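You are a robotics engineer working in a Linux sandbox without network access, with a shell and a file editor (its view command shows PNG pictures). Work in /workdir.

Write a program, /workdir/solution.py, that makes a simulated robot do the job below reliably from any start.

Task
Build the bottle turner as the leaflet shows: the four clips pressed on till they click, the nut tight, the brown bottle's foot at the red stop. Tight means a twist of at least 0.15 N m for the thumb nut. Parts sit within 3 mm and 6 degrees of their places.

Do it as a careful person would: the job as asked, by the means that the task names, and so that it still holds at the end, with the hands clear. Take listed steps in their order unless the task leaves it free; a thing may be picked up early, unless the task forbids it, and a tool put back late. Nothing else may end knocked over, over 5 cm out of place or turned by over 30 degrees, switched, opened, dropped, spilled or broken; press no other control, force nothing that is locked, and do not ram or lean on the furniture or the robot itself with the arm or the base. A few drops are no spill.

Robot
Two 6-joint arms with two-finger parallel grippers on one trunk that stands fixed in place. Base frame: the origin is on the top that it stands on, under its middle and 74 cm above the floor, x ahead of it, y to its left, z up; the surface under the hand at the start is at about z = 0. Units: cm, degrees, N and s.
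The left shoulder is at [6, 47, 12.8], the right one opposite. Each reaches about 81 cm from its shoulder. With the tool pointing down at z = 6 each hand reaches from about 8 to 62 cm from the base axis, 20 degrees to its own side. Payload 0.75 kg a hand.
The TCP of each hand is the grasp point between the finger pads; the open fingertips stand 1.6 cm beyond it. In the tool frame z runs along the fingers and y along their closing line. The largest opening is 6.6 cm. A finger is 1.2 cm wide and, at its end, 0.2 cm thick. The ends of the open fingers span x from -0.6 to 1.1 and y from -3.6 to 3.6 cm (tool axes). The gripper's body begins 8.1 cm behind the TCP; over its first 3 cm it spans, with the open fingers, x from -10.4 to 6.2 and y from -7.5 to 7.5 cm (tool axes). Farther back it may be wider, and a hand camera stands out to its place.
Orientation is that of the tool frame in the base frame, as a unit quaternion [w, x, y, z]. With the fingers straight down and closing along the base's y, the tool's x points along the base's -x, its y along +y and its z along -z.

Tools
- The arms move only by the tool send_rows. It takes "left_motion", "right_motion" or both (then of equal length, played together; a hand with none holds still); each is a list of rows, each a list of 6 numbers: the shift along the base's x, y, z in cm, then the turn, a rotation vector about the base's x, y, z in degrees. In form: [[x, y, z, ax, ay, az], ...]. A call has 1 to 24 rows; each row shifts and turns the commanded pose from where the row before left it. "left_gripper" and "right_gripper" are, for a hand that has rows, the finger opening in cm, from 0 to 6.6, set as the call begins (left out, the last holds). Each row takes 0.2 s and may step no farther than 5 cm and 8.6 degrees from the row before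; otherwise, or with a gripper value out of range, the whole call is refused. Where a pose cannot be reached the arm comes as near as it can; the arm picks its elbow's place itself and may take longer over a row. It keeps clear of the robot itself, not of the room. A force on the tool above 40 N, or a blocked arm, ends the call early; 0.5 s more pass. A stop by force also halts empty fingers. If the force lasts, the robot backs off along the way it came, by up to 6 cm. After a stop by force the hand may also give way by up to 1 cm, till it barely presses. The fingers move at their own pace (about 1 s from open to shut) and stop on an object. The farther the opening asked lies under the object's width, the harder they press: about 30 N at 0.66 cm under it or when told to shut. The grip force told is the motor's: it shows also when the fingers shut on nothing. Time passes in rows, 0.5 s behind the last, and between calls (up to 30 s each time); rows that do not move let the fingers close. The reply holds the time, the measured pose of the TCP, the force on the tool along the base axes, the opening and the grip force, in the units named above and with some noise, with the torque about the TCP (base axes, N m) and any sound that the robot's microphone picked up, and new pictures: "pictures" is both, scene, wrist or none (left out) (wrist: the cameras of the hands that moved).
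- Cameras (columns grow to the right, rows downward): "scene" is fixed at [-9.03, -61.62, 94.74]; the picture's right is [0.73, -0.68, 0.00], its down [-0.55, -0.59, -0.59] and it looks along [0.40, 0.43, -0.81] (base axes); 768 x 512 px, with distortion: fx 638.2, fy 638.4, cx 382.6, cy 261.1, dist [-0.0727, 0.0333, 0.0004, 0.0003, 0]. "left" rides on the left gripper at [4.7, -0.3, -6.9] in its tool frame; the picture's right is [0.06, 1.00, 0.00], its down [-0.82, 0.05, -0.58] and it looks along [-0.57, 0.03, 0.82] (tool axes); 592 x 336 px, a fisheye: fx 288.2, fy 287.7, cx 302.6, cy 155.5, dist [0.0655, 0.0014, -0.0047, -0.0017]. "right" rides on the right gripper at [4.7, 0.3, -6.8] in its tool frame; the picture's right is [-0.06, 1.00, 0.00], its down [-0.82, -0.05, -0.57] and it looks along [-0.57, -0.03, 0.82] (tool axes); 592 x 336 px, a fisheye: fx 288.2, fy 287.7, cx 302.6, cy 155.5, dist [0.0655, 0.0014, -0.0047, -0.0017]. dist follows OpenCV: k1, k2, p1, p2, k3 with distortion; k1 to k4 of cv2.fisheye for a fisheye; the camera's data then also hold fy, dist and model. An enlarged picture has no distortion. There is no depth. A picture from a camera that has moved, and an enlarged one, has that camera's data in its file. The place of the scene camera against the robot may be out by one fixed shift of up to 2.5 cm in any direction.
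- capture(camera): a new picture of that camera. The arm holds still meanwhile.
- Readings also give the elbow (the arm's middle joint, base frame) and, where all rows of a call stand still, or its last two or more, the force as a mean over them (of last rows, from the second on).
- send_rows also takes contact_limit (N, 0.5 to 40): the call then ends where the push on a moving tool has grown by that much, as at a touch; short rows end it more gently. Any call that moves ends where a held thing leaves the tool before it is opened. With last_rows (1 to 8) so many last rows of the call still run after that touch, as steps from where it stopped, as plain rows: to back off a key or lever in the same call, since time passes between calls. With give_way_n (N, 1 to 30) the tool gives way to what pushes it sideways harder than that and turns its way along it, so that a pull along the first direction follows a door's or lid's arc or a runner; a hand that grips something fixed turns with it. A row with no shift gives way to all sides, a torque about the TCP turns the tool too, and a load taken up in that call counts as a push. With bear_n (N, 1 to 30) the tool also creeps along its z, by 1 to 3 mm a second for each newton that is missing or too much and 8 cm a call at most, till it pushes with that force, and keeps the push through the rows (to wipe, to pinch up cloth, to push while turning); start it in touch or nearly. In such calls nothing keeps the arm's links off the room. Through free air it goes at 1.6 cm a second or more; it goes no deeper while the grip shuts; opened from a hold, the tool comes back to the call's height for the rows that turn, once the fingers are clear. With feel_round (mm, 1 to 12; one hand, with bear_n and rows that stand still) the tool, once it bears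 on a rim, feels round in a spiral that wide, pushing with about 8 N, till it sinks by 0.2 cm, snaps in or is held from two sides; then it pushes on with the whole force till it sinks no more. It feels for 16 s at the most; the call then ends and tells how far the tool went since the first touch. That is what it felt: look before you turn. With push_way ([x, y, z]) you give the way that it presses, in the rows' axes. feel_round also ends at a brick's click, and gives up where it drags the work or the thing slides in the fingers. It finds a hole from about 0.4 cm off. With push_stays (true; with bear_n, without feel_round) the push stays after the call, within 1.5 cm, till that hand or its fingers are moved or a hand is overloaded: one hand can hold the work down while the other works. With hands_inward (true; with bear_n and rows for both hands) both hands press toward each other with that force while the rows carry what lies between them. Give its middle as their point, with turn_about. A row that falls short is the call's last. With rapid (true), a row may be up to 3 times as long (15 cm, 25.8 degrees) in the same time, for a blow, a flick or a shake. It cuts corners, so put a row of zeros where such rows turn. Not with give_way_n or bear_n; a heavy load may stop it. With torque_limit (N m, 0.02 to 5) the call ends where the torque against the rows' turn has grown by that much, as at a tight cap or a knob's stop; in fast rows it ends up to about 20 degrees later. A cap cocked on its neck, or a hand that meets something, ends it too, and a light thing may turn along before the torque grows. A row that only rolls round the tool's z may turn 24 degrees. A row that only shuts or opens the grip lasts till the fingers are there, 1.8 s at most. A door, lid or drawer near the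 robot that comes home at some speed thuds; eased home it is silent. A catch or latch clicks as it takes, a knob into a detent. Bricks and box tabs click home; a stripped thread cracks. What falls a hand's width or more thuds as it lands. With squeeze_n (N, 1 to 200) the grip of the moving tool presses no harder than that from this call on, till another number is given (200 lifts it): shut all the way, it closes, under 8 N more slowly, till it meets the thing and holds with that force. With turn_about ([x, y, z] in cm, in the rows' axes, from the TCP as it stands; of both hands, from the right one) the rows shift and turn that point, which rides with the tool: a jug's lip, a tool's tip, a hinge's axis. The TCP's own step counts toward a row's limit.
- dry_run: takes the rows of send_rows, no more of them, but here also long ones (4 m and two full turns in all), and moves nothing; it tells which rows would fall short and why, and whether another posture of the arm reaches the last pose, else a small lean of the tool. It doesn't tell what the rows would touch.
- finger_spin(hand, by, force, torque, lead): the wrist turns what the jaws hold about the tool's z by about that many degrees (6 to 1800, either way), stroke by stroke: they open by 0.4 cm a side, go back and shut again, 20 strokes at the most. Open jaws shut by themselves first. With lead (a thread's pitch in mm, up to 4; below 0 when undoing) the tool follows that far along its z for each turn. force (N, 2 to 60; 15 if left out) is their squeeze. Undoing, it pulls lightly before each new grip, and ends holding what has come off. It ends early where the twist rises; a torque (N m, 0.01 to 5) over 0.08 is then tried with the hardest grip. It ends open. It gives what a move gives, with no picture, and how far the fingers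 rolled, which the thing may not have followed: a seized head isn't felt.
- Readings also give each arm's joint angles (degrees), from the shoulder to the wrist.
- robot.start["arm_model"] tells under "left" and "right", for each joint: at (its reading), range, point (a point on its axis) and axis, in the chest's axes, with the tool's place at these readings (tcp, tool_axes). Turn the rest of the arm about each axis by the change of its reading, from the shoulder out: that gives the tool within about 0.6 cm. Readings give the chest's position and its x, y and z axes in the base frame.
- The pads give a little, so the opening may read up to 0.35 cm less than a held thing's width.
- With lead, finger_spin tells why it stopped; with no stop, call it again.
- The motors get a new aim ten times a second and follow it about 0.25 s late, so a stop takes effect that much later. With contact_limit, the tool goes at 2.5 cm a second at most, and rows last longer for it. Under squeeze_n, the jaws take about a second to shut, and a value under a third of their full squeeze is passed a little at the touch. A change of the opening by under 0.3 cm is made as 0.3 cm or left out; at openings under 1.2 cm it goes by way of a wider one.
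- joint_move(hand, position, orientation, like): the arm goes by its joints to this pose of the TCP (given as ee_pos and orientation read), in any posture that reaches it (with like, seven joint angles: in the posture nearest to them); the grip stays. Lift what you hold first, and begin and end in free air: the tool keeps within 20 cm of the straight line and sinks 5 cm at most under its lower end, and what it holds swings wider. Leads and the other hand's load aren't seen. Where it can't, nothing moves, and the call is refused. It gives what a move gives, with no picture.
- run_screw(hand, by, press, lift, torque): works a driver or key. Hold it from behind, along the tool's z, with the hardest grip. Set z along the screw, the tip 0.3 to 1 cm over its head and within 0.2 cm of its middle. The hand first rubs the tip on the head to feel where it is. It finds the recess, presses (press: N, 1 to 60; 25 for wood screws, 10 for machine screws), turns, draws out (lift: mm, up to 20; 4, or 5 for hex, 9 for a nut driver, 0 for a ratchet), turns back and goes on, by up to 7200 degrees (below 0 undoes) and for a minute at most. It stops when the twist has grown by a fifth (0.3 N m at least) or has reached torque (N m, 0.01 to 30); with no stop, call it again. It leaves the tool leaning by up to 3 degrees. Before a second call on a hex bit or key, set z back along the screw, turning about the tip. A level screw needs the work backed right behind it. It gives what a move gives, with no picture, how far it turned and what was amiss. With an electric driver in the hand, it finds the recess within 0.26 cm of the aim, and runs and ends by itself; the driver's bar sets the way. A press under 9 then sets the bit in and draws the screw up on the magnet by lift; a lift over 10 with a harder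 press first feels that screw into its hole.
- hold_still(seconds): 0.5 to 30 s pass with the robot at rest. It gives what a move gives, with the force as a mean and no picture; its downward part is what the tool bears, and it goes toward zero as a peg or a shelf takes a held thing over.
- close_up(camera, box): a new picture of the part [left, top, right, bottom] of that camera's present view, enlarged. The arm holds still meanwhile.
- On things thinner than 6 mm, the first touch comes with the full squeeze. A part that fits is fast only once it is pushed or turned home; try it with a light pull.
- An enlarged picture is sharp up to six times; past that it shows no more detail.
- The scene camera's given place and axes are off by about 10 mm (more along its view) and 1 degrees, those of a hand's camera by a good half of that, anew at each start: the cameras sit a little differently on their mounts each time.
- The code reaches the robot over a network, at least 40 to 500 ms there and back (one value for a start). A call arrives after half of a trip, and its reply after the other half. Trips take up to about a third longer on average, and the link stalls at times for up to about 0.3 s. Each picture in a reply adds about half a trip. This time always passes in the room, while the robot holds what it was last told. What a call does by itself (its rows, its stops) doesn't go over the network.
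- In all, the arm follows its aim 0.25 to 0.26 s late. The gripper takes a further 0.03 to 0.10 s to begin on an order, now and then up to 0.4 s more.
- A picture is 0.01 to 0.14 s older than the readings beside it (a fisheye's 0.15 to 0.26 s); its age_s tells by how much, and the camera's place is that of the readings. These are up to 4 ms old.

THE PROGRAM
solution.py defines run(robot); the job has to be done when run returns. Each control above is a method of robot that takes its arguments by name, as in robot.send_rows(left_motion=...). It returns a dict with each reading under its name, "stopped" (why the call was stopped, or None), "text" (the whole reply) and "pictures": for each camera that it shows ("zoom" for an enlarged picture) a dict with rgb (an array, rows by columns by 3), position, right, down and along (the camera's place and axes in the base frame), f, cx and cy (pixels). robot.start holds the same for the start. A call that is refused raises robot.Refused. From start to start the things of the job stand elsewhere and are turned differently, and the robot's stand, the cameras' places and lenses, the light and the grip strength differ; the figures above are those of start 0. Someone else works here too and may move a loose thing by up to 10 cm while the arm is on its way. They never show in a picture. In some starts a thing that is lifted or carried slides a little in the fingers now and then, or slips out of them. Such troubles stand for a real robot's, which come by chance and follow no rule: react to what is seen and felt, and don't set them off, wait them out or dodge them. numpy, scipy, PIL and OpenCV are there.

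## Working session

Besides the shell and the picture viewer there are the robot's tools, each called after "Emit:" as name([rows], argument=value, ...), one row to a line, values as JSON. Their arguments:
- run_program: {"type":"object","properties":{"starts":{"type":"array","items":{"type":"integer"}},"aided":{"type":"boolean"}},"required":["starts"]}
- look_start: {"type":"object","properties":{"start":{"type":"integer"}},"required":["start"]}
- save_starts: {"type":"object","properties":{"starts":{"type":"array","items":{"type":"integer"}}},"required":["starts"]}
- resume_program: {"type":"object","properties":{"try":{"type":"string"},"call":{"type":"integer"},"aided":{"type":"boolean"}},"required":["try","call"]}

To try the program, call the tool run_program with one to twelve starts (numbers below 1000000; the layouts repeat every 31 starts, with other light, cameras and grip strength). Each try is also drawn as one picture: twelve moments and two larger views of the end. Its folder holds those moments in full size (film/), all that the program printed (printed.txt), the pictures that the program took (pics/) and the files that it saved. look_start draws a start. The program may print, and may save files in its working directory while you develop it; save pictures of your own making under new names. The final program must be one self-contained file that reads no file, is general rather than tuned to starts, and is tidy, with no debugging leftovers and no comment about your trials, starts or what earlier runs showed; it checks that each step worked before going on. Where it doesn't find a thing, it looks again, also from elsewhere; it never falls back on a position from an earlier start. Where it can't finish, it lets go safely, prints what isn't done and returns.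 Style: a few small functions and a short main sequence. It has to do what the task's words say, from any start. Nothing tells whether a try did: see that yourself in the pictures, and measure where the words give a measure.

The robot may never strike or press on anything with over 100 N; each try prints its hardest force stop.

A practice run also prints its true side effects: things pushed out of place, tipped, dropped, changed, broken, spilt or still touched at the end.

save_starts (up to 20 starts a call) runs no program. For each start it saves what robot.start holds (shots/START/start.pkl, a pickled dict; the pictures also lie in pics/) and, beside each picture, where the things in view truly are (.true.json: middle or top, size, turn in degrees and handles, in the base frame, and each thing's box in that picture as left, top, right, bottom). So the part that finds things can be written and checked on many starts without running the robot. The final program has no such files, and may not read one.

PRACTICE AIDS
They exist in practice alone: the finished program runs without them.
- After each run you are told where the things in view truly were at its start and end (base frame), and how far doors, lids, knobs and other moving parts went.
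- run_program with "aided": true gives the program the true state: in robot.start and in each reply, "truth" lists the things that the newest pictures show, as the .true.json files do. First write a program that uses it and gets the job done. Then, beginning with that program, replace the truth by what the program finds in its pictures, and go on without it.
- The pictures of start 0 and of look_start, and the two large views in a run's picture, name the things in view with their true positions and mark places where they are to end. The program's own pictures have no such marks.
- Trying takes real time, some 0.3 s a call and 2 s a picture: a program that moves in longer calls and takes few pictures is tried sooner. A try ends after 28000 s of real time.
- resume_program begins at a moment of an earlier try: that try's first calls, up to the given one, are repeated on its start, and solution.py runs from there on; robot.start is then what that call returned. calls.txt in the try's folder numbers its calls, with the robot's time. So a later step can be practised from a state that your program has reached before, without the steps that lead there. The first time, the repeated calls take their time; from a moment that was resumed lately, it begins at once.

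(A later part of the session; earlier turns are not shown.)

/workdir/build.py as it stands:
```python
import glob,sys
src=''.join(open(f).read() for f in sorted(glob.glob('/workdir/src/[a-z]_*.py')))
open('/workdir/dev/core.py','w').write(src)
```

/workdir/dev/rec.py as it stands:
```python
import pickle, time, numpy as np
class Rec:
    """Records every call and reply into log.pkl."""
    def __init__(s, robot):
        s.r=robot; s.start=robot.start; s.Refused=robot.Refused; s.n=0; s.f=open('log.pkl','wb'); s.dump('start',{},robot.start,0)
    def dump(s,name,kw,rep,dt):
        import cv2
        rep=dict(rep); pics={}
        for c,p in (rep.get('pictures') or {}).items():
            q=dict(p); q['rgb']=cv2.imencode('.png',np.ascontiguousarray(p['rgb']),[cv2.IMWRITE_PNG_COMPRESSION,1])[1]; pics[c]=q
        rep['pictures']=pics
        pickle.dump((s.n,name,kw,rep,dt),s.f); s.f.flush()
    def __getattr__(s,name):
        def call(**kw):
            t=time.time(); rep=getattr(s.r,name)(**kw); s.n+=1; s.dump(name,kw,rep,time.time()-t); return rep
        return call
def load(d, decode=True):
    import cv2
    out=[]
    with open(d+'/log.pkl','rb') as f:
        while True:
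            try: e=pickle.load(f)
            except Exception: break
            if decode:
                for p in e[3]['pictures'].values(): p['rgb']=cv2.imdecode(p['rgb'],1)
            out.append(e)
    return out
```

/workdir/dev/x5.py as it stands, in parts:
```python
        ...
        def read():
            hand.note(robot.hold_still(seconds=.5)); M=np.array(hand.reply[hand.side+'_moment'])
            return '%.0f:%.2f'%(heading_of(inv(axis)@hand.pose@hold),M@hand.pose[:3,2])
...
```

View /workdir/runs/077_start439/film.png

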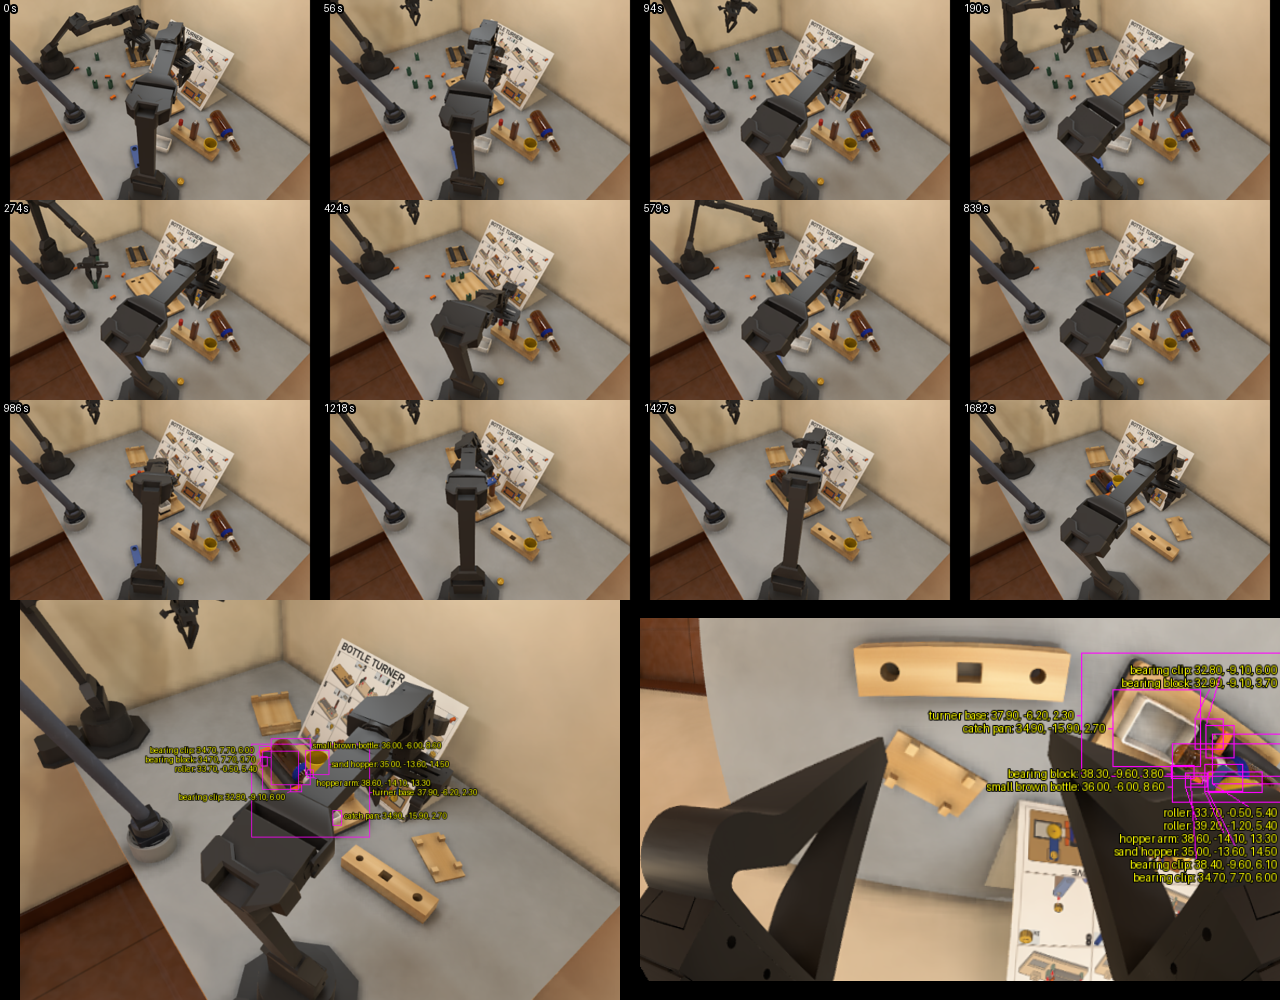

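```bash
cd /workdir && cat > tmp/end077.txt <<'E'
430 base 34.5 1.5 2.3 -97; bloc 31.6 15.4 3.7 -97; bloc 34.7 -1.9 3.7 -97; bloc 36.9 14.7 3.7 -97; bloc 29.5 -1.2 3.7 -97; roll 35.9 6.4 5.4 -97; roll 30.5 7.0 5.4 -97; bott 32.6 1.8 8.7 -97; peg 33.9 12.7 5.4 0; post 38.9 -6.9 7.9 -97; arm 35.0 -6.3 13.3 -98; hopp 31.4 -5.8 14.5 0; pan 31.3 -8.1 2.7 -97; clip 36.9 14.7 6.0 83; clip 29.5 -1.2 6.0 -98; clip 34.8 -1.9 6.0 84
431 base 37.4 1.4 2.3 -88; bloc 37.7 14.8 3.7 -88; bloc 32.4 14.7 3.7 -89; bloc 38.3 -2.0 3.8 -88; bloc 32.8 -2.1 3.8 -88; roll 38.1 6.6 5.4 92; roll 32.5 6.3 5.4 91; bott 35.4 1.3 8.6 -88; peg 35.1 12.3 5.4 0; post 43.1 -6.2 7.9 -88; arm 39.1 -6.3 13.3 -88; hopp 35.4 -6.5 14.5 0; pan 35.8 -8.6 2.7 -88; clip 38.4 -1.9 6.1 92; clip 32.4 14.7 6.0 -89; clip 37.7 14.9 6.0 -87
432 base 32.8 3.9 2.3 -104; bloc 31.6 18.0 3.7 -104; bloc 32.6 0.5 3.8 -104; bloc 27.4 1.7 3.7 -104; bloc 36.7 16.7 3.7 -104; roll 34.8 8.6 5.4 -104; roll 29.5 9.9 5.4 -104; bott 30.9 4.5 8.7 -104; peg 33.6 15.1 5.4 0; post 36.0 -5.0 7.9 -104; arm 32.2 -4.0 13.3 -105; hopp 28.7 -3.1 14.5 0; pan 28.4 -5.2 2.7 -104; clip 32.8 0.4 6.1 76; clip 27.4 1.7 6.0 -104; clip 31.6 18.0 6.0 -104
433 base 39.1 2.5 2.3 -93; bloc 35.3 16.1 3.7 -94; bloc 34.2 -0.7 3.8 -94; bloc 40.6 15.8 3.7 -93; bloc 39.6 -1.0 3.8 -93; roll 40.2 7.5 5.4 -93; roll 34.6 7.7 5.4 -94; bott 37.1 2.7 8.6 -93; peg 37.8 13.6 5.4 0; post 44.1 -5.6 7.9 -93; arm 40.1 -5.4 13.3 -94; hopp 36.5 -5.1 14.5 0; pan 36.6 -7.4 2.7 -93; clip 39.8 -1.0 6.1 86; clip 40.6 15.8 6.0 -94; clip 34.1 -0.6 6.1 87
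434 base 36.8 -5.2 2.3 -107; bloc 36.2 8.9 3.7 -107; bloc 41.3 7.4 3.7 -107; bloc 36.4 -8.7 3.7 -107; bloc 31.3 -7.1 3.7 -107; roll 38.9 -0.8 5.4 -107; roll 33.7 0.9 5.4 -107; bott 34.8 -4.8 8.7 -107; peg 38.1 5.9 5.4 0; post 39.7 -14.3 7.9 -107; arm 35.9 -13.1 13.3 -108; hopp 32.5 -12.0 14.5 0; pan 32.0 -14.2 2.7 -107; clip 36.5 -8.7 6.0 -107; clip 31.3 -7.1 6.0 73; clip 41.3 7.4 6.0 -107
435 base 30.8 3.0 2.3 -81; bloc 26.7 -1.1 3.8 99; bloc 24.1 15.5 3.7 -81; bloc 29.3 16.3 3.7 -81; bloc 31.9 -0.2 3.7 -81; roll 30.7 7.9 5.4 -81; roll 25.3 7.4 5.4 -82; bott 28.7 2.8 8.7 -81; post 37.3 -3.8 7.9 -81; arm 33.5 -4.4 13.3 -82; hopp 29.9 -4.9 14.5 0; pan 30.4 -7.1 2.7 -81; clip 31.9 -0.2 6.0 -81; clip 26.5 -1.1 6.1 -81; clip 24.1 15.5 6.0 -81
436 base 31.3 4.1 2.3 -107; bloc 25.8 2.3 3.7 -107; bloc 30.9 0.6 3.7 -107; bloc 35.9 16.7 3.7 -107; bloc 30.8 18.3 3.7 -107; roll 33.5 8.8 5.4 -107; roll 28.3 10.2 5.4 -107; bott 29.4 4.7 8.7 -107; peg 32.6 15.2 5.4 0; post 34.1 -5.0 7.9 -107; arm 30.4 -3.8 13.3 -108; hopp 26.9 -2.6 14.5 0; pan 26.4 -4.8 2.7 -107; clip 35.9 16.7 6.0 -107; clip 31.1 0.6 6.1 -107; clip 25.8 2.3 6.0 -107
437 base 31.5 2.6 2.3 -102; bloc 29.8 16.7 3.7 -102; bloc 34.9 15.6 3.7 -102; bloc 26.3 0.2 3.7 -102; bloc 31.5 -0.9 3.7 -102; roll 33.3 7.4 5.4 78; roll 28.0 8.4 5.4 78; bott 29.6 3.2 8.7 -102; peg 31.9 13.8 5.4 0; post 35.2 -6.2 7.9 -102; arm 31.3 -5.3 13.3 -103; hopp 27.8 -4.5 14.5 0; pan 27.5 -6.7 2.7 -102; clip 31.5 -0.9 6.0 78; clip 34.9 15.6 6.0 -101; clip 26.3 0.2 6.0 -101
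438 base 33.3 2.6 2.3 -80; bloc 29.3 -1.5 3.7 -80; bloc 31.7 15.9 3.7 -80; bloc 34.6 -0.6 3.7 -80; bloc 26.5 15.0 3.7 -81; roll 33.2 7.6 5.4 -80; roll 27.8 6.7 5.4 -81; bott 31.4 2.2 8.7 -80; peg 29.5 13.1 5.4 0; post 40.0 -4.1 7.9 -80; arm 36.1 -4.8 13.3 -81; hopp 32.5 -5.3 14.5 0; pan 33.1 -7.5 2.7 -80; clip 34.6 -0.6 6.0 -81; clip 29.2 -1.5 6.0 -80; clip 26.5 15.0 6.0 -81
439 base 37.9 -6.2 2.3 -96; bloc 39.9 7.1 3.7 -95; bloc 34.7 7.7 3.7 -96; bloc 32.9 -9.1 3.7 -96; bloc 38.3 -9.6 3.8 -96; roll 33.7 -0.5 5.4 84; roll 39.2 -1.2 5.4 85; bott 36.0 -6.0 8.6 -95; peg 37.1 5.0 5.4 0; post 42.5 -14.5 7.9 -96; arm 38.6 -14.1 13.3 -97; hopp 35.0 -13.6 14.5 0; pan 34.9 -15.9 2.7 -96; clip 38.4 -9.6 6.1 84; clip 34.7 7.7 6.0 -95; clip 32.8 -9.1 6.0 -95
440 base 36.5 -2.6 2.3 -84; bloc 30.5 10.3 3.7 -84; bloc 37.6 -5.9 3.8 -84; bloc 35.7 10.8 3.7 -83; bloc 32.3 -6.5 3.7 -84; roll 36.7 2.5 5.4 -83; roll 31.3 1.8 5.4 -84; bott 34.6 -2.7 8.7 -83; peg 33.4 8.1 5.4 0; post 42.7 -9.8 7.9 -84; arm 38.8 -10.2 13.3 -84; hopp 35.2 -10.6 14.5 0; pan 35.6 -12.7 2.7 -84; clip 37.7 -5.8 6.1 96; clip 32.3 -6.5 6.0 97; clip 30.5 10.3 6.0 -84
441 base 34.5 -5.3 2.3 -80; bloc 32.8 8.0 3.7 -79; bloc 27.6 7.0 3.7 -80; bloc 35.8 -8.5 3.8 -80; bloc 30.6 -9.5 3.7 -80; roll 34.4 -0.2 5.4 -79; roll 29.0 -1.2 5.4 -80; bott 32.6 -5.6 8.6 -79; peg 30.6 5.2 5.4 0; post 41.3 -12.0 7.9 -80; arm 37.4 -12.7 13.3 -81; hopp 33.8 -13.3 14.5 0; pan 34.4 -15.6 2.7 -80; clip 36.0 -8.5 6.1 -79; clip 30.5 -9.5 6.0 100; clip 27.6 7.0 6.0 -80
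E
python3 dev/ends.py tmp/end077.txt clip roll; for s in 430 431 432 433 434 435 436 437 438 439 440 441; do echo "$s: $(cat runs/077_start$s/printed.txt | tr '\n' '|')"; done; grep -c "" runs/077_start430/calls.txt; sed -n 1,5p runs/077_start430/calls.txt; grep -i -c click runs/077_start*/calls.txt
```

```text
430 bloc 1.0 roll 1.6 bott 1.1 peg 0.4 post 0.5 arm 1.9 hopp 2.0 pan 0.7 clip 1.5 | turn 1.4 | bottle-peg 10.98 | hopp [-1.1 -1.3 -1. ]
     roll[0.1, 1.6, 0.0] roll[1.1, -0.7, 0.0] clip[0.5, 0.9, -0.5] clip[-0.3, -0.0, -0.5] clip[-0.2, 1.4, -0.5]
431 bloc 1.9 roll 2.5 bott 1.4 peg 0.7 post 0.8 arm 2.5 hopp 3.1 pan 0.6 clip 2.6 | turn 1.3 | bottle-peg 11.00 | hopp [ 0.6 -2.8 -1. ]
     roll[-1.5, 2.0, 0.0] roll[-0.2, -2.0, 0.0] clip[-0.5, 2.5, 0.5] clip[-0.2, -0.5, -0.5] clip[-0.6, 0.5, -0.5]
432 bloc 1.6 roll 2.2 bott 0.9 peg 0.4 post 1.2 arm 2.2 hopp 1.9 pan 1.1 clip 3.3 | turn 0.5 | bottle-peg 10.94 | hopp [ 0.2 -1.6 -1. ]
     roll[-0.4, 2.1, 0.0] roll[0.3, -0.4, 0.0] clip[0.0, 3.3, 0.5] clip[0.9, -0.2, -0.5] clip[0.6, -0.4, -0.5]
433 bloc 1.7 roll 2.3 bott 0.8 peg 0.3 post 0.6 arm 2.3 hopp 2.1 pan 0.7 clip 2.9 | turn 0.6 | bottle-peg 10.92 | hopp [-0.8 -1.7 -1. ]
     roll[-0.8, 1.8, 0.0] roll[0.5, -2.3, 0.0] clip[0.3, 2.8, 0.5] clip[0.1, 0.8, -0.5] clip[-0.3, -2.3, 0.5]
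434 bloc 1.0 roll 2.0 bott 2.3 peg 0.3 post 0.5 arm 2.1 hopp 1.6 pan 0.6 clip 1.6 | turn 1.0 | bottle-peg 11.20 | hopp [-0.7 -1.1 -1. ]
     roll[1.5, 1.4, 0.0] roll[0.4, -1.3, 0.0] clip[0.0, 1.5, -0.5] clip[-0.1, -0.9, -0.5] clip[0.0, 0.4, -0.5]
435 bloc 1.2 roll 2.1 bott 0.9 post 1.0 arm 1.4 hopp 1.7 pan 0.9 clip 2.5 | turn 1.0 | bottle-peg - | hopp [-1.1 -0.8 -1. ]
     roll[1.8, 1.1, 0.0] roll[-1.7, -1.0, 0.0] clip[-0.3, 0.3, -0.5] clip[0.1, -2.4, 0.5] clip[0.4, -0.2, -0.5]
436 bloc 1.2 roll 2.1 bott 0.8 peg 0.3 post 0.7 arm 1.4 hopp 2.1 pan 0.7 clip 3.1 | turn 0.6 | bottle-peg 10.98 | hopp [-1.1 -1.5 -1. ]
     roll[-1.6, 1.4, 0.0] roll[0.6, -0.4, 0.0] clip[-0.1, 0.7, -0.5] clip[-0.2, 3.0, 0.5] clip[-0.5, -0.6, -0.5]
437 bloc 1.1 roll 1.4 bott 1.4 peg 0.4 post 0.7 arm 2.4 hopp 2.0 pan 0.6 clip 1.2 | turn 1.1 | bottle-peg 10.85 | hopp [-0.8 -1.5 -1. ]
     roll[-0.7, 1.3, 0.0] roll[0.7, -0.6, 0.0] clip[0.3, 1.1, -0.5] clip[-0.2, -0.3, -0.5] clip[0.4, -0.1, -0.5]
438 bloc 1.1 roll 1.6 bott 1.5 peg 0.3 post 0.8 arm 2.1 hopp 2.3 pan 0.8 clip 1.8 | turn 0.8 | bottle-peg 11.06 | hopp [-1.3 -1.6 -1. ]
     roll[0.8, 1.2, 0.0] roll[0.4, -1.5, 0.0] clip[-0.1, 1.1, -0.5] clip[-0.4, -1.7, -0.5] clip[0.4, -0.2, -0.5]
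439 bloc 1.9 roll 2.5 bott 1.5 peg 0.4 post 0.6 arm 1.6 hopp 1.7 pan 0.4 clip 2.6 | turn 1.0 | bottle-peg 11.05 | hopp [-0.9 -1.1 -1. ]
     roll[-1.8, -1.7, 0.0] roll[-0.6, 1.8, 0.0] clip[-0.2, 2.6, 0.5] clip[-0.4, -0.3, -0.5] clip[0.7, -1.6, -0.5]
440 bloc 1.6 roll 1.6 bott 1.0 peg 0.3 post 1.1 arm 2.1 hopp 1.8 pan 0.6 clip 2.6 | turn 1.0 | bottle-peg 10.87 | hopp [ 0.2 -1.5 -1. ]
     roll[-0.5, 1.1, 0.0] roll[0.8, -1.4, 0.0] clip[-0.9, 2.3, 0.5] clip[0.4, -0.1, -0.5] clip[-0.6, -0.4, -0.5]
441 bloc 1.3 roll 1.8 bott 0.7 peg 0.6 post 0.6 arm 2.0 hopp 2.1 pan 0.8 clip 2.6 | turn 1.3 | bottle-peg 10.98 | hopp [-0.9 -1.6 -1. ]
     roll[-0.7, 1.7, 0.0] roll[-0.5, -1.2, 0.0] clip[-0.2, 2.6, 0.5] clip[-0.2, -1.3, -0.5] clip[0.3, -0.3, -0.5]
430: Setback: the hopper arm isn't where it was.|
431: 
432: 
433: Setback: the clip isn't where it was.|
434: 
435: 
436: 
437: 
438: 
439: Setback: the hopper didn't stay in its place.|
440: Setback: the clip isn't where it was.|
441: Setback: the clip isn't where it was.|
820
1 0.8 s joint_move
2 3.3 s send_rows
3 4.1 s joint_move
4 7.6 s send_rows
5 7.7 s close_up
runs/077_start430/calls.txt:0
runs/077_start431/calls.txt:0
runs/077_start432/calls.txt:0
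runs/077_start433/calls.txt:0
runs/077_start434/calls.txt:0
runs/077_start435/calls.txt:0
runs/077_start436/calls.txt:0
runs/077_start437/calls.txt:0
runs/077_start438/calls.txt:0
runs/077_start439/calls.txt:0
runs/077_start440/calls.txt:0
runs/077_start441/calls.txt:0
```

```bash
cd /workdir && cat dev/aid.py | head -90; cat dev/c25.py; ls runs/076_start414; ls runs/077_start432/pics | tail -5; tail -5 runs/077_start432/calls.txt; python3 - <<'E'
import glob,json
f=sorted(glob.glob('/workdir/shots/0/**/*.true.json',recursive=True))
print(f[:3]); 
if f: print(open(f[0]).read()[:700])
E
```

```text
import sys; sys.path[:0]=['/workdir/dev','/workdir']
from rec import Rec
import core
from core import *
np.set_printoptions(precision=2,suppress=True,linewidth=220)
KINDS={'stop peg':PEG,'bearing block':BLOCK,'roller':ROLLER,'bearing clip':CLIP,'hopper post':POST,'catch pan':PAN,'small brown bottle':BOTTLE,'hopper arm':ARM,'sand hopper':HOPPER}
def tw(T): return gap(np.eye(4),T)
def setup(robot):
    sys.stdout=open('out.txt','w',buffering=1)
    return Rec(robot)
def from_truth(bench,T):
    b=[t for t in T if t['name']=='turner base'][0]; B=frame([*b['centre'][:2],0],[0,0,b['yaw']]); C=bench.base.pose@inv(B); print('world shift',tw(C))
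    for t in T:
        if t['name'] in KINDS: k=KINDS[t['name']]; bench.add(k,C@frame([*t['centre'][:2],0],[0,0,t['yaw']])@k.rests[0])
def of(bench,kind): return [t for t in bench.things if t.kind is kind]
def compare(bench,T):
    b=[t for t in T if t['name']=='turner base'][0]; B=frame([*b['centre'][:2],0],[0,0,b['yaw']]); C=bench.base.pose@inv(B); print('world shift',tw(C))
    for t in T:
        if t['name'] in KINDS:
            k=KINDS[t['name']]; G=C@frame([*t['centre'][:2],0],[0,0,t['yaw']])@k.rests[0]
            ds=[gap(G,th.pose) for th in of(bench,k) if th.pose is not None]; print('  ',t['name'],min(ds,key=lambda d:np.linalg.norm(d[:2]))[[0,1,5]] if ds else None)

import pickle,os,glob
ALL={k.name:k for k in vars(core).values() if isinstance(k,Kind)}; ALL.update({k.name+'/s':k.support for k in list(ALL.values()) if k.support})
NAME={id(k):n for n,k in ALL.items()}
def save(bench,robot,tag,extra=None):
    H=[{k:v for k,v in vars(h).items() if k not in('robot','reply','load')} for h in bench.hands]
    for d,h in zip(H,bench.hands): d['load']=bench.things.index(h.load) if h.load else None
    T=[(NAME[id(t.kind)],{k:v for k,v in vars(t).items() if k!='kind'}) for t in bench.things]
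    H[0]['wall']=bench.left_wall; pickle.dump((H,T,bench.things.index(bench.base),extra),open('state_%d.pkl'%robot.n,'wb')); print('== SAVED',robot.n,tag,bench.hands[0].reply['clock'],bench.hands[1].reply['clock'])
def restore(robot,path):
    H,T,b,extra=pickle.load(open(path,'rb')); bench=Bench.__new__(Bench); bench.robot=robot; bench.hands=[]; bench.things=[]
    for n,d in T:
        t=Thing(ALL[n],None); vars(t).update(d); bench.things.append(t)
        if "stance" not in d and t.seat is not None: t.stance=t.seat
    for d in H: h=Hand.__new__(Hand); vars(h).update(d); h.robot=robot; h.load=None if d['load'] is None else bench.things[d['load']]; h.reply={'clock':0,'stopped':None}; bench.hands.append(h)
    bench.blanks=[]; bench.base=bench.things[b]; bench.easel=bench.things[b+1]; bench.left_wall=H[0].get('wall',56.5 if 'start5/' in path else 66.5); return bench,extra
def truth_rel(h,name):
    T=h.robot.capture(camera='scene')['truth']; b=[t for t in T if t['name']=='turner base']
    for t in T:
        if t['name']==name and b:
            B=frame([*b[0]['centre'][:2],0],[0,0,b[0]['yaw']]); c=apply(inv(B),t['centre'])
            if abs(c[0])<17 and abs(c[1])<9: print('   TRUE',name,c,t['yaw']-b[0]['yaw'],t['tilt'],t['foot_top_z'])
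"""end offsets from the last truth, unrounded in the base frame"""
from aid import *
from rec import load
import sys
from drive import NOM
rows={}
for run in sorted(sum((glob.glob('../runs/%s_start*'%b) for b in sys.argv[1:]),[])):
    if 'Not done' in open(run+'/out.txt').read(): continue
    T=[e[3]['truth'] for e in load(run) if isinstance(e[3],dict) and e[3].get('truth')][-1]
    b=[t for t in T if t['name']=='turner base'][0]
    P={}
    for t in T: P.setdefault(t['name'],[]).append(t)
    # the base's yaw from all that stands in it
    def offs(yaw):
        B=frame([*b['centre'][:2],0],[0,0,yaw]); return {k:[(min((apply(inv(B),t['centre'])-n for n in NOM[k]),key=np.linalg.norm)*10,t) for t in v] for k,v in P.items() if k in NOM}
    yaw=min(b['yaw']+np.linspace(-.5,.5,11),key=lambda y:sum(d[1]**2 for k in('stop peg','catch pan') for d,t in offs(y).get(k,[]))+(np.mean([d[1] for d,t in offs(y)['bearing block'] if apply(inv(frame([*b['centre'][:2],0],[0,0,y])),t['centre'])[0]<0] or [0]))**2*2)
    O=offs(yaw)
    for k,v in O.items():
        for d,t in v: rows.setdefault(k,[]).append(d)
    for d,c in O['bearing clip']:
        e,bl=min(O['bearing block'],key=lambda x:np.linalg.norm(np.subtract(x[1]['centre'],c['centre'])))
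        rows.setdefault('clip-block t0' if bl['tilt']<1 else 'clip-block tilted',[]).append(d-e)
        if bl['tilt']>=4: rows.setdefault('clip t4',[]).append(abs(d))
    if 'sand hopper' in O and 'hopper arm' in O: rows.setdefault('hopper-arm',[]).append(O['sand hopper'][0][0]-O['hopper arm'][0][0])
for k,v in rows.items(): v=np.array(v); print('%-20s %3d'%(k,len(v)),v.mean(0),v.std(0),'>3: %.2f'%np.mean(np.linalg.norm(v,axis=1)>3))
calls.txt
film
film.png
fits.pkl
log.pkl
out.txt
pics
printed.txt
solution.py
state_0.pkl
state_106.pkl
state_135.pkl
state_166.pkl
state_202.pkl
state_237.pkl
state_281.pkl
state_31.pkl
state_320.pkl
state_363.pkl
state_433.pkl
state_46.pkl
state_76.pkl
899_zoom.png
910_zoom.json
910_zoom.png
914_zoom.json
914_zoom.png
857 1333.5 s close_up
858 1335.0 s joint_move
859 1336.7 s send_rows
860 1337.4 s joint_move
861 1342.5 s send_rows
['/workdir/shots/0/pics/000_left.true.json', '/workdir/shots/0/pics/000_right.true.json', '/workdir/shots/0/pics/000_scene.true.json']
{"time_s": 0.0, "things": [{"name": "turner base", "centre": [36.8, -5.3, 2.3], "size": [32.0, 16.0, 4.6], "yaw": -107.0, "tilt": 0, "foot_top_z": [0.0, 4.6], "box": [-28, -110, 299, 164]}, {"name": "bearing block", "centre": [26.9, 39.8, 2.5], "size": [1.4, 2.2, 5.0], "yaw": -71.0, "tilt": 0, "foot_top_z": [0.0, 5.0], "box": [534, -11, 585, 31]}, {"name": "bearing block", "centre": [30.4, 29.8, 2.5], "size": [1.4, 2.2, 5.0], "yaw": -123.0, "tilt": 0, "foot_top_z": [0.0, 5.0], "box": [456, 0, 512, 41]}, {"name": "bearing block", "centre": [19.7, 9.9, 2.5], "size": [1.4, 2.2, 5.0], "yaw": -57.0, "tilt": 0, "foot_top_z": [0.0, 5.0], "box": [260, -166, 299, -116]}, {"name": "bearing block", "ce
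```

```bash
cd /workdir/dev && time python3 c25.py 046 049 054 055 058 066 070 072 075 2>&1 | tail -22; grep -n "BLOCK = \|BLOCK_HOLES\|^BASE\|^CLIP\|^HOPPER\|^ARM\|^POST" -A4 ../solution.py | head -110
```

```text
bearing block        335 [-0.    0.03  0.21] [0.43 0.78 0.41] >3: 0.00
roller               168 [ 0.68  0.08 -0.  ] [0.91 1.55 0.  ] >3: 0.04
small brown bottle    84 [0.18 0.24 0.05] [0.86 0.49 0.5 ] >3: 0.00
stop peg              84 [-0.2  0.  -0. ] [0.39 0.33 0.  ] >3: 0.00
hopper post           84 [-0.07 -0.99 -0.  ] [0.46 0.56 0.  ] >3: 0.00
hopper arm            84 [-0.46 -1.88 -0.98] [0.67 0.47 0.15] >3: 0.05
sand hopper           84 [-0.94 -1.83 -1.  ] [0.99 0.63 0.  ] >3: 0.18
catch pan             84 [-0.37  0.1  -0.  ] [0.53 0.64 0.  ] >3: 0.00
bearing clip         253 [-0.03  0.36 -0.19] [0.42 1.61 0.46] >3: 0.08
clip-block t0        116 [-0.01 -0.01 -0.5 ] [0.11 0.2  0.  ] >3: 0.00
clip-block tilted    137 [-0.05  0.4  -0.43] [0.38 1.28 0.26] >3: 0.01
hopper-arm            84 [-0.48  0.05 -0.02] [0.6  0.49 0.15] >3: 0.00
clip t4               62 [0.32 2.55 0.5 ] [0.27 0.48 0.  ] >3: 0.23
424:BLOCK_HOLES = [(3.4, 0.6), (3.4, -4.6), (-13.4, 0.6), (-13.4, -4.6)]
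425-STAND = [turned("", [(7, -0.5), (7, 2)])]
426:BASE = Kind("base",
427-            loft("", [rect(32, 16, z, radius=0.8) for z in (0, 2.4)]),
428-            loft("", [rect(4.2, 3.8, z, 7.8, 5.5, 0.3) for z in (2.4, 4.6)]),
429-            rim("lit wood", rect(32, 16, 2.4, radius=0.8), hole=False),
430-            rim("lit wood", rect(4.2, 3.8, 4.6, 7.8, 5.5, 0.3), hole=False),
431:            *(rim("lit wood", ring) for ring in [rect(1.46, 2.26, 2.4, x, y) for x, y in BLOCK_HOLES] + [
432-                circle(1.48, 2.4, -11, -2), rect(9.12, 5.72, 2.4, 10, -2), rect(2.26, 1.86, 4.6, 7.8, 5.5)]),
433-            step=0.25, colour="wood", symmetry=360)
434-PEG = Kind("stop peg", turned("any", [(1.4, 0), (1.4, 5.8)]), turned("red", [(1.8, 5.8), (1.8, 8.25), (1.5, 8.4)]),
435-           colour="red", rest=0.5, tumbles=[at(0.7, (0, 88, 0))], symmetry=20, grips=[((0, 0, 6.7), 0, 1.8)],
--
437:BLOCK = Kind("bearing block", loft("green", [rect(1.3, 2.1, 0), rect(1.4, 2.2, 0.05), rect(1.4, 2.2, 3.8)]),
438-             *(loft("green", [rect(1.4, 0.665, z, 0, way * 0.7675) for z in (3.8, 4.79)] + [rect(1.4, 0.41, 5, 0, way * 0.8)])
439-               for way in (1, -1)),
440-             colour="green", tumbles=[at(0.7, (0, 90, 0)), at(1.1, (90, 0, 0))],
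441-             grips=[((0, 0, 3), 0, 2.2), ((0, 0, 3), 90, 1.4)], anchor=4.2)
--
448:CLIP = Kind("clip", loft("orange", [rect(1.4, 2.9, 1.1), rect(1.4, 2.9, 1.35), rect(1.3, 2.8, 1.4)]),
449-            box("orange", (-0.7, 1.12, 0), (0.7, 1.45, 1.1)), box("orange", (-0.7, -1.45, 0), (0.7, -1.12, 1.1)),
450-            colour="orange", tumbles=[at(0.7, (0, 90, 0)), at(1.4, (0, 180, 0)), at(1.45, (90, 0, 0))],
451-            grips=[((0, 0, 0.88), 0, 2.9)], depth=1.1, push=4, floor=0.15,
452-            play=((0.25, 0.08, 0.1), 2), leeway=(0.24, 0.3, 5), anchor=1.4,
--
455:POST = Kind("hopper post", box("lit brown", (-1.1, -0.9, 0), (1.1, 0.9, 11.6)),
456-            loft("any", [rect(1.2, 1.2, 11.6), rect(1.2, 1.2, 12.55), rect(0.9, 0.9, 12.7)]),
457-            turned("any", [(0.6, 12.7), (0.6, 13.28), (0.48, 13.4)]),
458-            colour="brown", rest=0.5, tumbles=[at(1.1, (0, 90, 0)), at(0.9, (90, 0, 0))],
459-            grips=[((0, 0, 8.5), 0, 1.8), ((0, 0, 8.5), 90, 2.2)], depth=3.4, anchor=12.2, support=STAND,
--
474:ARM = Kind("hopper arm", loft("blue", [rect(3, 10.7, z, 0, -3.85, 0.6) for z in (-0.6, 0.6)]),
475-           rim("lit blue", rect(1.3, 1.3, 0.6)), rim("lit blue", circle(1.95, 0.6, 0, -7.5)),
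476-           colour="blue", rest=0.6, symmetry=360, grips=[((0, -0.5, 0.15), turn, 3) for turn in (90, 270)],
477-           spare_grips=[((0, y, 0.15), turn, 3) for y in (-4, -7) for turn in (90, 270)], depth=2,
478-           play=(0.15, (5, 1, 3)), leeway=(0.3, 0.3, 11))
--
483:HOPPER = Kind("hopper", turned("yellow", [(0.9, 0), (0.9, 1)]), turned("yellow", [(1.8, 1), (1.8, 2.6)]),
484-              turned("yellow", [(2.8, 2.6), (5, 4.8), (5, 6.4)]),
485-              colour="yellow", rest=0.5, tumbles=[at(0.4, (0, 66, 0))], symmetry=20,
486-              grips=[((0, 0, 5.3), 0, 5)], depth=2, push=4, floor=0.1, leeway=(0.45, 0.5, 5), support=STAND)
487-LEAFLET = Kind("leaflet", loft("paper", [rect(0.2, 42.2, z) for z in (0, 30.3)], about_y(30)), step=0.5)
--
952:BASE_OUTLOOKS = [(26, 8, 26, -10, 5), (22, 2, 22, 20, 20), (33, 14, 22, -65, 15), (24, 0, 30, 0, 0), (28, -8, 28, -20, 15),
953-                 (26, 18, 30, -40, 0)]
954-
955-
956-def levelled(pose, kind):
--
1611:    blocks = [persist(bench, mount, BLOCK, base, frame((x, y, 1.2))) for x, y in BLOCK_HOLES]
1612-    persist(bench, mount, PEG, base, frame((-11, -2, 1.2)))
1613-    for y in (0.6, -4.6):
1614-        persist(bench, mount, ROLLER, base, frame((-5, y, 5.4)), line_up)
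1615-    for block in reversed(blocks):
real	3m39.915s
user	3m27.826s
sys	0m8.932s
```

```bash
cd /workdir && cat dev/rec.py; cat dev/drive.py; cat devsol.sh; grep -n "^def \|^class " solution.py | tr '\n' ' ' | cut -c1-6000
```

```text
import pickle, time, numpy as np
class Rec:
    """Records every call and reply into log.pkl."""
    def __init__(s, robot):
        s.r=robot; s.start=robot.start; s.Refused=robot.Refused; s.n=0; s.f=open('log.pkl','wb'); s.dump('start',{},robot.start,0)
    def dump(s,name,kw,rep,dt):
        import cv2
        rep=dict(rep); pics={}
        for c,p in (rep.get('pictures') or {}).items():
            q=dict(p); q['rgb']=cv2.imencode('.png',np.ascontiguousarray(p['rgb']),[cv2.IMWRITE_PNG_COMPRESSION,1])[1]; pics[c]=q
        rep['pictures']=pics
        pickle.dump((s.n,name,kw,rep,dt),s.f); s.f.flush()
    def __getattr__(s,name):
        def call(**kw):
            t=time.time(); rep=getattr(s.r,name)(**kw); s.n+=1; s.dump(name,kw,rep,time.time()-t); return rep
        return call
def load(d, decode=True):
    import cv2
    out=[]
    with open(d+'/log.pkl','rb') as f:
        while True:
            try: e=pickle.load(f)
            except Exception: break
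            if decode:
                for p in e[3]['pictures'].values(): p['rgb']=cv2.imdecode(p['rgb'],1)
            out.append(e)
    return out
from aid import *
import traceback,time
NOM={'stop peg':[(-11,-2,5.4)],'bearing block':[(x,y,3.7) for x,y in BLOCK_HOLES],'roller':[(-5,.6,5.4),(-5,-4.6,5.4)],'bearing clip':[(x,y,6.05) for x,y in BLOCK_HOLES],
 'hopper post':[(7.8,5.5,7.9)],'catch pan':[(10,-2,2.7)],'small brown bottle':[(-.05,-2,8.65)],'hopper arm':[(7.8,1.65,13.4)],'sand hopper':[(7.8,-2,14.6)]}
def judge(T):
    b=[t for t in T if t['name']=='turner base'][0]; B=frame([*b['centre'][:2],0],[0,0,b['yaw']]); out=[]
    for t in T:
        if t['name'] in NOM:
            c=apply(inv(B),t['centre']); d=min((c-n for n in NOM[t['name']]),key=np.linalg.norm); yaw=(t['yaw']-b['yaw']+45)%90-45
            out.append('%s %s%s t%s%s'%(t['name'].split()[-1][:4],','.join('%.0f'%(x*10) for x in d),'' if t['name'] in('stop peg','sand hopper') else ' y%.0f'%yaw,t.get('tilt'),' !!' if np.linalg.norm(d)>.3 else ''))
    print('JUDGE(mm)',len(out),'; '.join(out))
def drop(robot,bench,plan,mode,rng):
    h=plan.hand; th=h.load
    if mode=='lie':
        spots=sorted(bench.free_spots(th,at(th.kind.rests[0][2,3])),key=lambda s:30*(s[0,3]<20)+np.linalg.norm(s[:2,3]-th.pose[:2,3])+rng.uniform(0,12))
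        for k in range(400):
            a=rng.uniform(0,2*np.pi); s=spots[min(k//12,len(spots)-1)]
            P=moved(frame(s[:3,3])@about_z(rng.uniform(-180,180))@at(0),(0,0,0),rng.uniform(35,60)*np.array([np.cos(a),np.sin(a),0])*(.3 if th.kind in(PAN,ARM,BOTTLE,ROLLER) else 1))
            P[2,3]+=2.5-apply(P,th.kind.shape.points)[:,2].min()
            if bench.effort(h,P@inv(h.hold),6.6,1,th)<2.5: break
        bench.swing(h,moved(P,(0,0,3))@inv(h.hold)); h.glide(P@inv(h.hold))
    print('== DROP',mode,th.kind.name,tw(h.pose@h.hold),robot.n)
    robot.send_rows(**{h.side+'_motion':[[0]*6]*3,h.side+'_gripper':6.6}); robot.send_rows(**{h.side+'_motion':[[0,0,2,0,0,0]]*5}); h.command=moved(h.command,(0,0,10))
    T=robot.capture(camera='scene').get('truth') or []; p=(h.pose@h.hold)[:2,3]
    for t in sorted([t for t in T if KINDS.get(t['name']) is th.kind],key=lambda t:np.linalg.norm(t['centre'][:2]-p))[:1]: print('== FELL',t['name'],t['centre'],t['yaw'],t['tilt'])
    h.grip(0)
def go(robot,state=None,stop=99,drops={},off=0,watch=0,clipoff={}):
    start=int(os.getcwd().split('start')[-1]); todo=dict(drops.get(start,{})); take0=core.take; rng=np.random.default_rng(start)
    if isinstance(state,dict): state=state[start]
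    def peek(hand):
        T={t['name']:t for t in hand.robot.capture(camera=hand.side)['truth']+hand.robot.capture(camera='scene')['truth']}
        if all(k in T for k in('turner base','hopper arm','hopper post')):
            b,a,p=(T[k] for k in('turner base','hopper arm','hopper post')); B=frame([*b['centre'][:2],0],[0,0,b['yaw']])
            return 'arm %+d post %+d t%d'%((a['yaw']-b['yaw']+45)%90-45,(p['yaw']-b['yaw']+45)%90-45,a['tilt'])
    stroke0=core.stroke; nst=[0]
    def stroke(hand,axis,hold,end,**o):
        nst[0]+=1
        if watch and nst[0]>watch:
            out=[peek(hand)]; h0=heading_of(inv(axis)@hand.pose@hold)
            for e in np.linspace(h0,end,5)[1:]:
                stroke0(hand,axis,hold,e,**o); tips=apply(inv(axis)@hand.pose,finger_shape(round(hand.width,1)).points)
                out.append('%s z%.2f'%(peek(hand),tips[:,2].min()))
                if hand.reply['stopped']: break
            print('## to',end,' | '.join(map(str,out)))
        else: stroke0(hand,axis,hold,end,**o)
    core.stroke=stroke
    line0=core.line_up; offs=[off]
    def line_up(hand,goal,base): line0(hand,goal@frame((offs.pop() if offs else 0,0,0)),base)
    core.line_up=line_up
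    def take(bench,plan,*a):
        take0(bench,plan,*a)
        if count[0]-1 in todo: drop(robot,bench,plan,todo.pop(count[0]-1),rng)
    core.take=take
    low0=core.lower; seat0=core.seated; coff=list(clipoff.get(start,[])); blind=[0]
    def lower(bench,hand,host,seat,goal,shift):
        if hand.load.kind is CLIP and coff:
            x,blind[0]=coff.pop(0); print('== DROP shift',x,blind); shift=shift+goal[:3,0]*x
        else: x=0
        sink0=core.sink; core.sink=lambda h,g,*a: sink0(h,moved(goal,shift) if x else g,*a)
        try: return low0(bench,hand,host,seat,goal,shift)
        finally: core.sink=sink0
    def seated(*a):
        if blind[0]: blind[0]-=1; return True
        return seat0(*a)
    core.lower=lower; core.seated=seated
    robot=setup(robot); done=[]; count=[0]; orig=core.persist; t0=time.time()
    if state:
        bench,done=restore(robot,'/workdir/runs/'+state); robot.n=int(state.split('_')[-1][:-4])
        for h in bench.hands: h.note(robot.start if 'right_ee_pos' in robot.start else robot.hold_still(seconds=.5))
        core.Bench=lambda robot: bench
    def persist(bench,step,*args):
        k=count[0]; count[0]+=1
        if k<len(done): return None if done[k] is None else bench.things[done[k]]
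        if k>=stop: raise core.GiveUp('dev stop')
        save(bench,robot,'%d %s'%(k,step.__name__),list(done))
        r=orig(bench,step,*args); done.append(bench.things.index(r) if isinstance(r,Thing) else None); return r
    core.persist=persist; fits=open('fits.pkl','wb'); fit0=core.fit; names={id(k.shape):n for n,k in ALL.items()}
    def fit(picture,shape,*a):
        r=fit0(picture,shape,*a)
        if id(shape) in names: pickle.dump((robot.n,names[id(shape)],picture.pose,r.pose,r.score,picture.cast),fits); fits.flush()
        return r
    core.fit=fit
    try: core.run(robot)
    except Exception: traceback.print_exc(file=sys.stdout)
    T=robot.capture(camera='scene').get('truth')
    if T: judge(T)
    print('real %.0f s'%(time.time()-t0))
#!/bin/bash
# devsol.sh [args of go] : solution.py := dev wrapper
cd /workdir; python3 build.py
printf "import sys; sys.path.insert(0,'/workdir/dev')\nfrom drive import go\ndef run(robot): go(robot%s)\n" "${1:+,$1}" > solution.py
19:def unit(v): 24:def frame(shift=(0, 0, 0), turn=(0, 0, 0)): 31:def about_y(angle): 35:def about_z(angle): 42:def from_axes(axes, origin): 49:def inv(pose): 56:def apply(pose, points): 60:def gap(a, b): 66:def moved(pose, shift=(0, 0, 0), turn=(0, 0, 0)): 73:def heading_of(pose): 77:def is_upright(pose): 81:def carry(pose, pivot): 89:def spread(pose, pivot, shift, turn): 95:def rect(width, depth, z, x=0, y=0, radius=0): 103:def box(colour, low, high): 108:def circle(diameter, z, x=0, y=0): 113:def loft(colour, rings, pose=np.eye(4)): 129:def turned(colour, profile, pose=np.eye(4)): 133:def rim(colour, ring, hole=True): 141:def band(colour, diameter, x, way): 147:class Shape: 183:def ramp(x, low, high): 210:def sample(image, pixels): 216:class Picture: 246:class Outline: 296:def likely_steps(picture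, outline, cov): 314:class Fit: 346:def fit(picture, shape, guess, cov, covers=()): 355:def places(picture, colour, size, heights, covers, count): 386:def fingers(width): 396:class Kind: 420:def at(z, turn=(0, 0, 0)): 500:class Setback(Exception): 504:def pointing(place, heading=0, lean=0): 509:def drag(joints): 519:class Arm: 630:def colour_cast(data): 640:def candidates(picture, kind, covers, blur, count, riders=(), fallen=False): 672:def finger_shape(width, step=0.1): 676:def camera_pose(data): 680:class Hand(Arm): 798:class Thing: 821:def is_ready(thing): 826:def opening(width, play): 830:class Bench: 956:def levelled(pose, kind): 964:def sight(picture, thing, covers, shift, turn, blur=0.4): 971:def sight_closely(picture, thing, covers, doubt): 978:def outlook(hand, x, y, z, heading, lean): 982:def calibrate(bench, views): 997:def park(bench, hand): 1001:def make_way(bench, hand): 1008:def base_sightings(bench, hand, blur): 1020:def survey_base(bench): 1041:def scan(bench, picture, kind): 1061:def table_edge(picture, start): 1071:def overlook(hand, point, distance): 1078:def search(bench, kinds): 1101:def find_base(bench): 1114:def recheck(picture, thing, covers, score): 1131:def take(bench, plan, lift=4): 1160:def let_go(hand): 1167:def turned_goal(bench, hand, goal): 1173:def set_down(bench, hand, spot): 1185:def put_aside(bench, hand): 1201:def restage(bench, things, goal, bound): 1216:def fetch(bench, kind, goal): 1251:def over(goal, kind, up): 1255:def height(hand, goal): 1260:def as_faced(tool, shift): 1264:def sink(hand, goal, force, floor): 1273:def locate(bench, hand, host, seat, otherwise=None, picture=None): 1296:def approach(bench, hand, host, seat): 1316:def seated(kind, miss, grace=(0, 0, 0)): 1323:def check_reach(hand, pose): 1328:def lower(bench, hand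, host, seat, goal, shift): 1346:def insert(bench, hand, host, seat): 1370:def inspect(bench, hand, thing, host, seat): 1389:def mount(bench, kind, host, seat, finish=None): 1405:def reach_for(bench, thing, grips): 1413:def bear_down(hand): 1425:def press(bench, clip): 1450:def fit_clip(bench, block): 1458:def line_up(hand, goal, base): 1463:def foot_miss(bench, bottle): 1477:def lay_bottle(bench): 1494:def stroke(hand, axis, hold, end, **options): 1501:def engage(hand, goal, arm): 1506:def square_up(hand, goal, arm): 1513:def twist(hand): 1518:def pull_tight(hand, axis, hold, idle): 1530:def tighten(bench, arm): 1569:def straighten(bench, arm): 1591:class GiveUp(Exception): 1595:def persist(bench, step, *arguments): 1609:def build(bench): 1626:def withdraw(bench, hand): 1633:def run(robot): 
```

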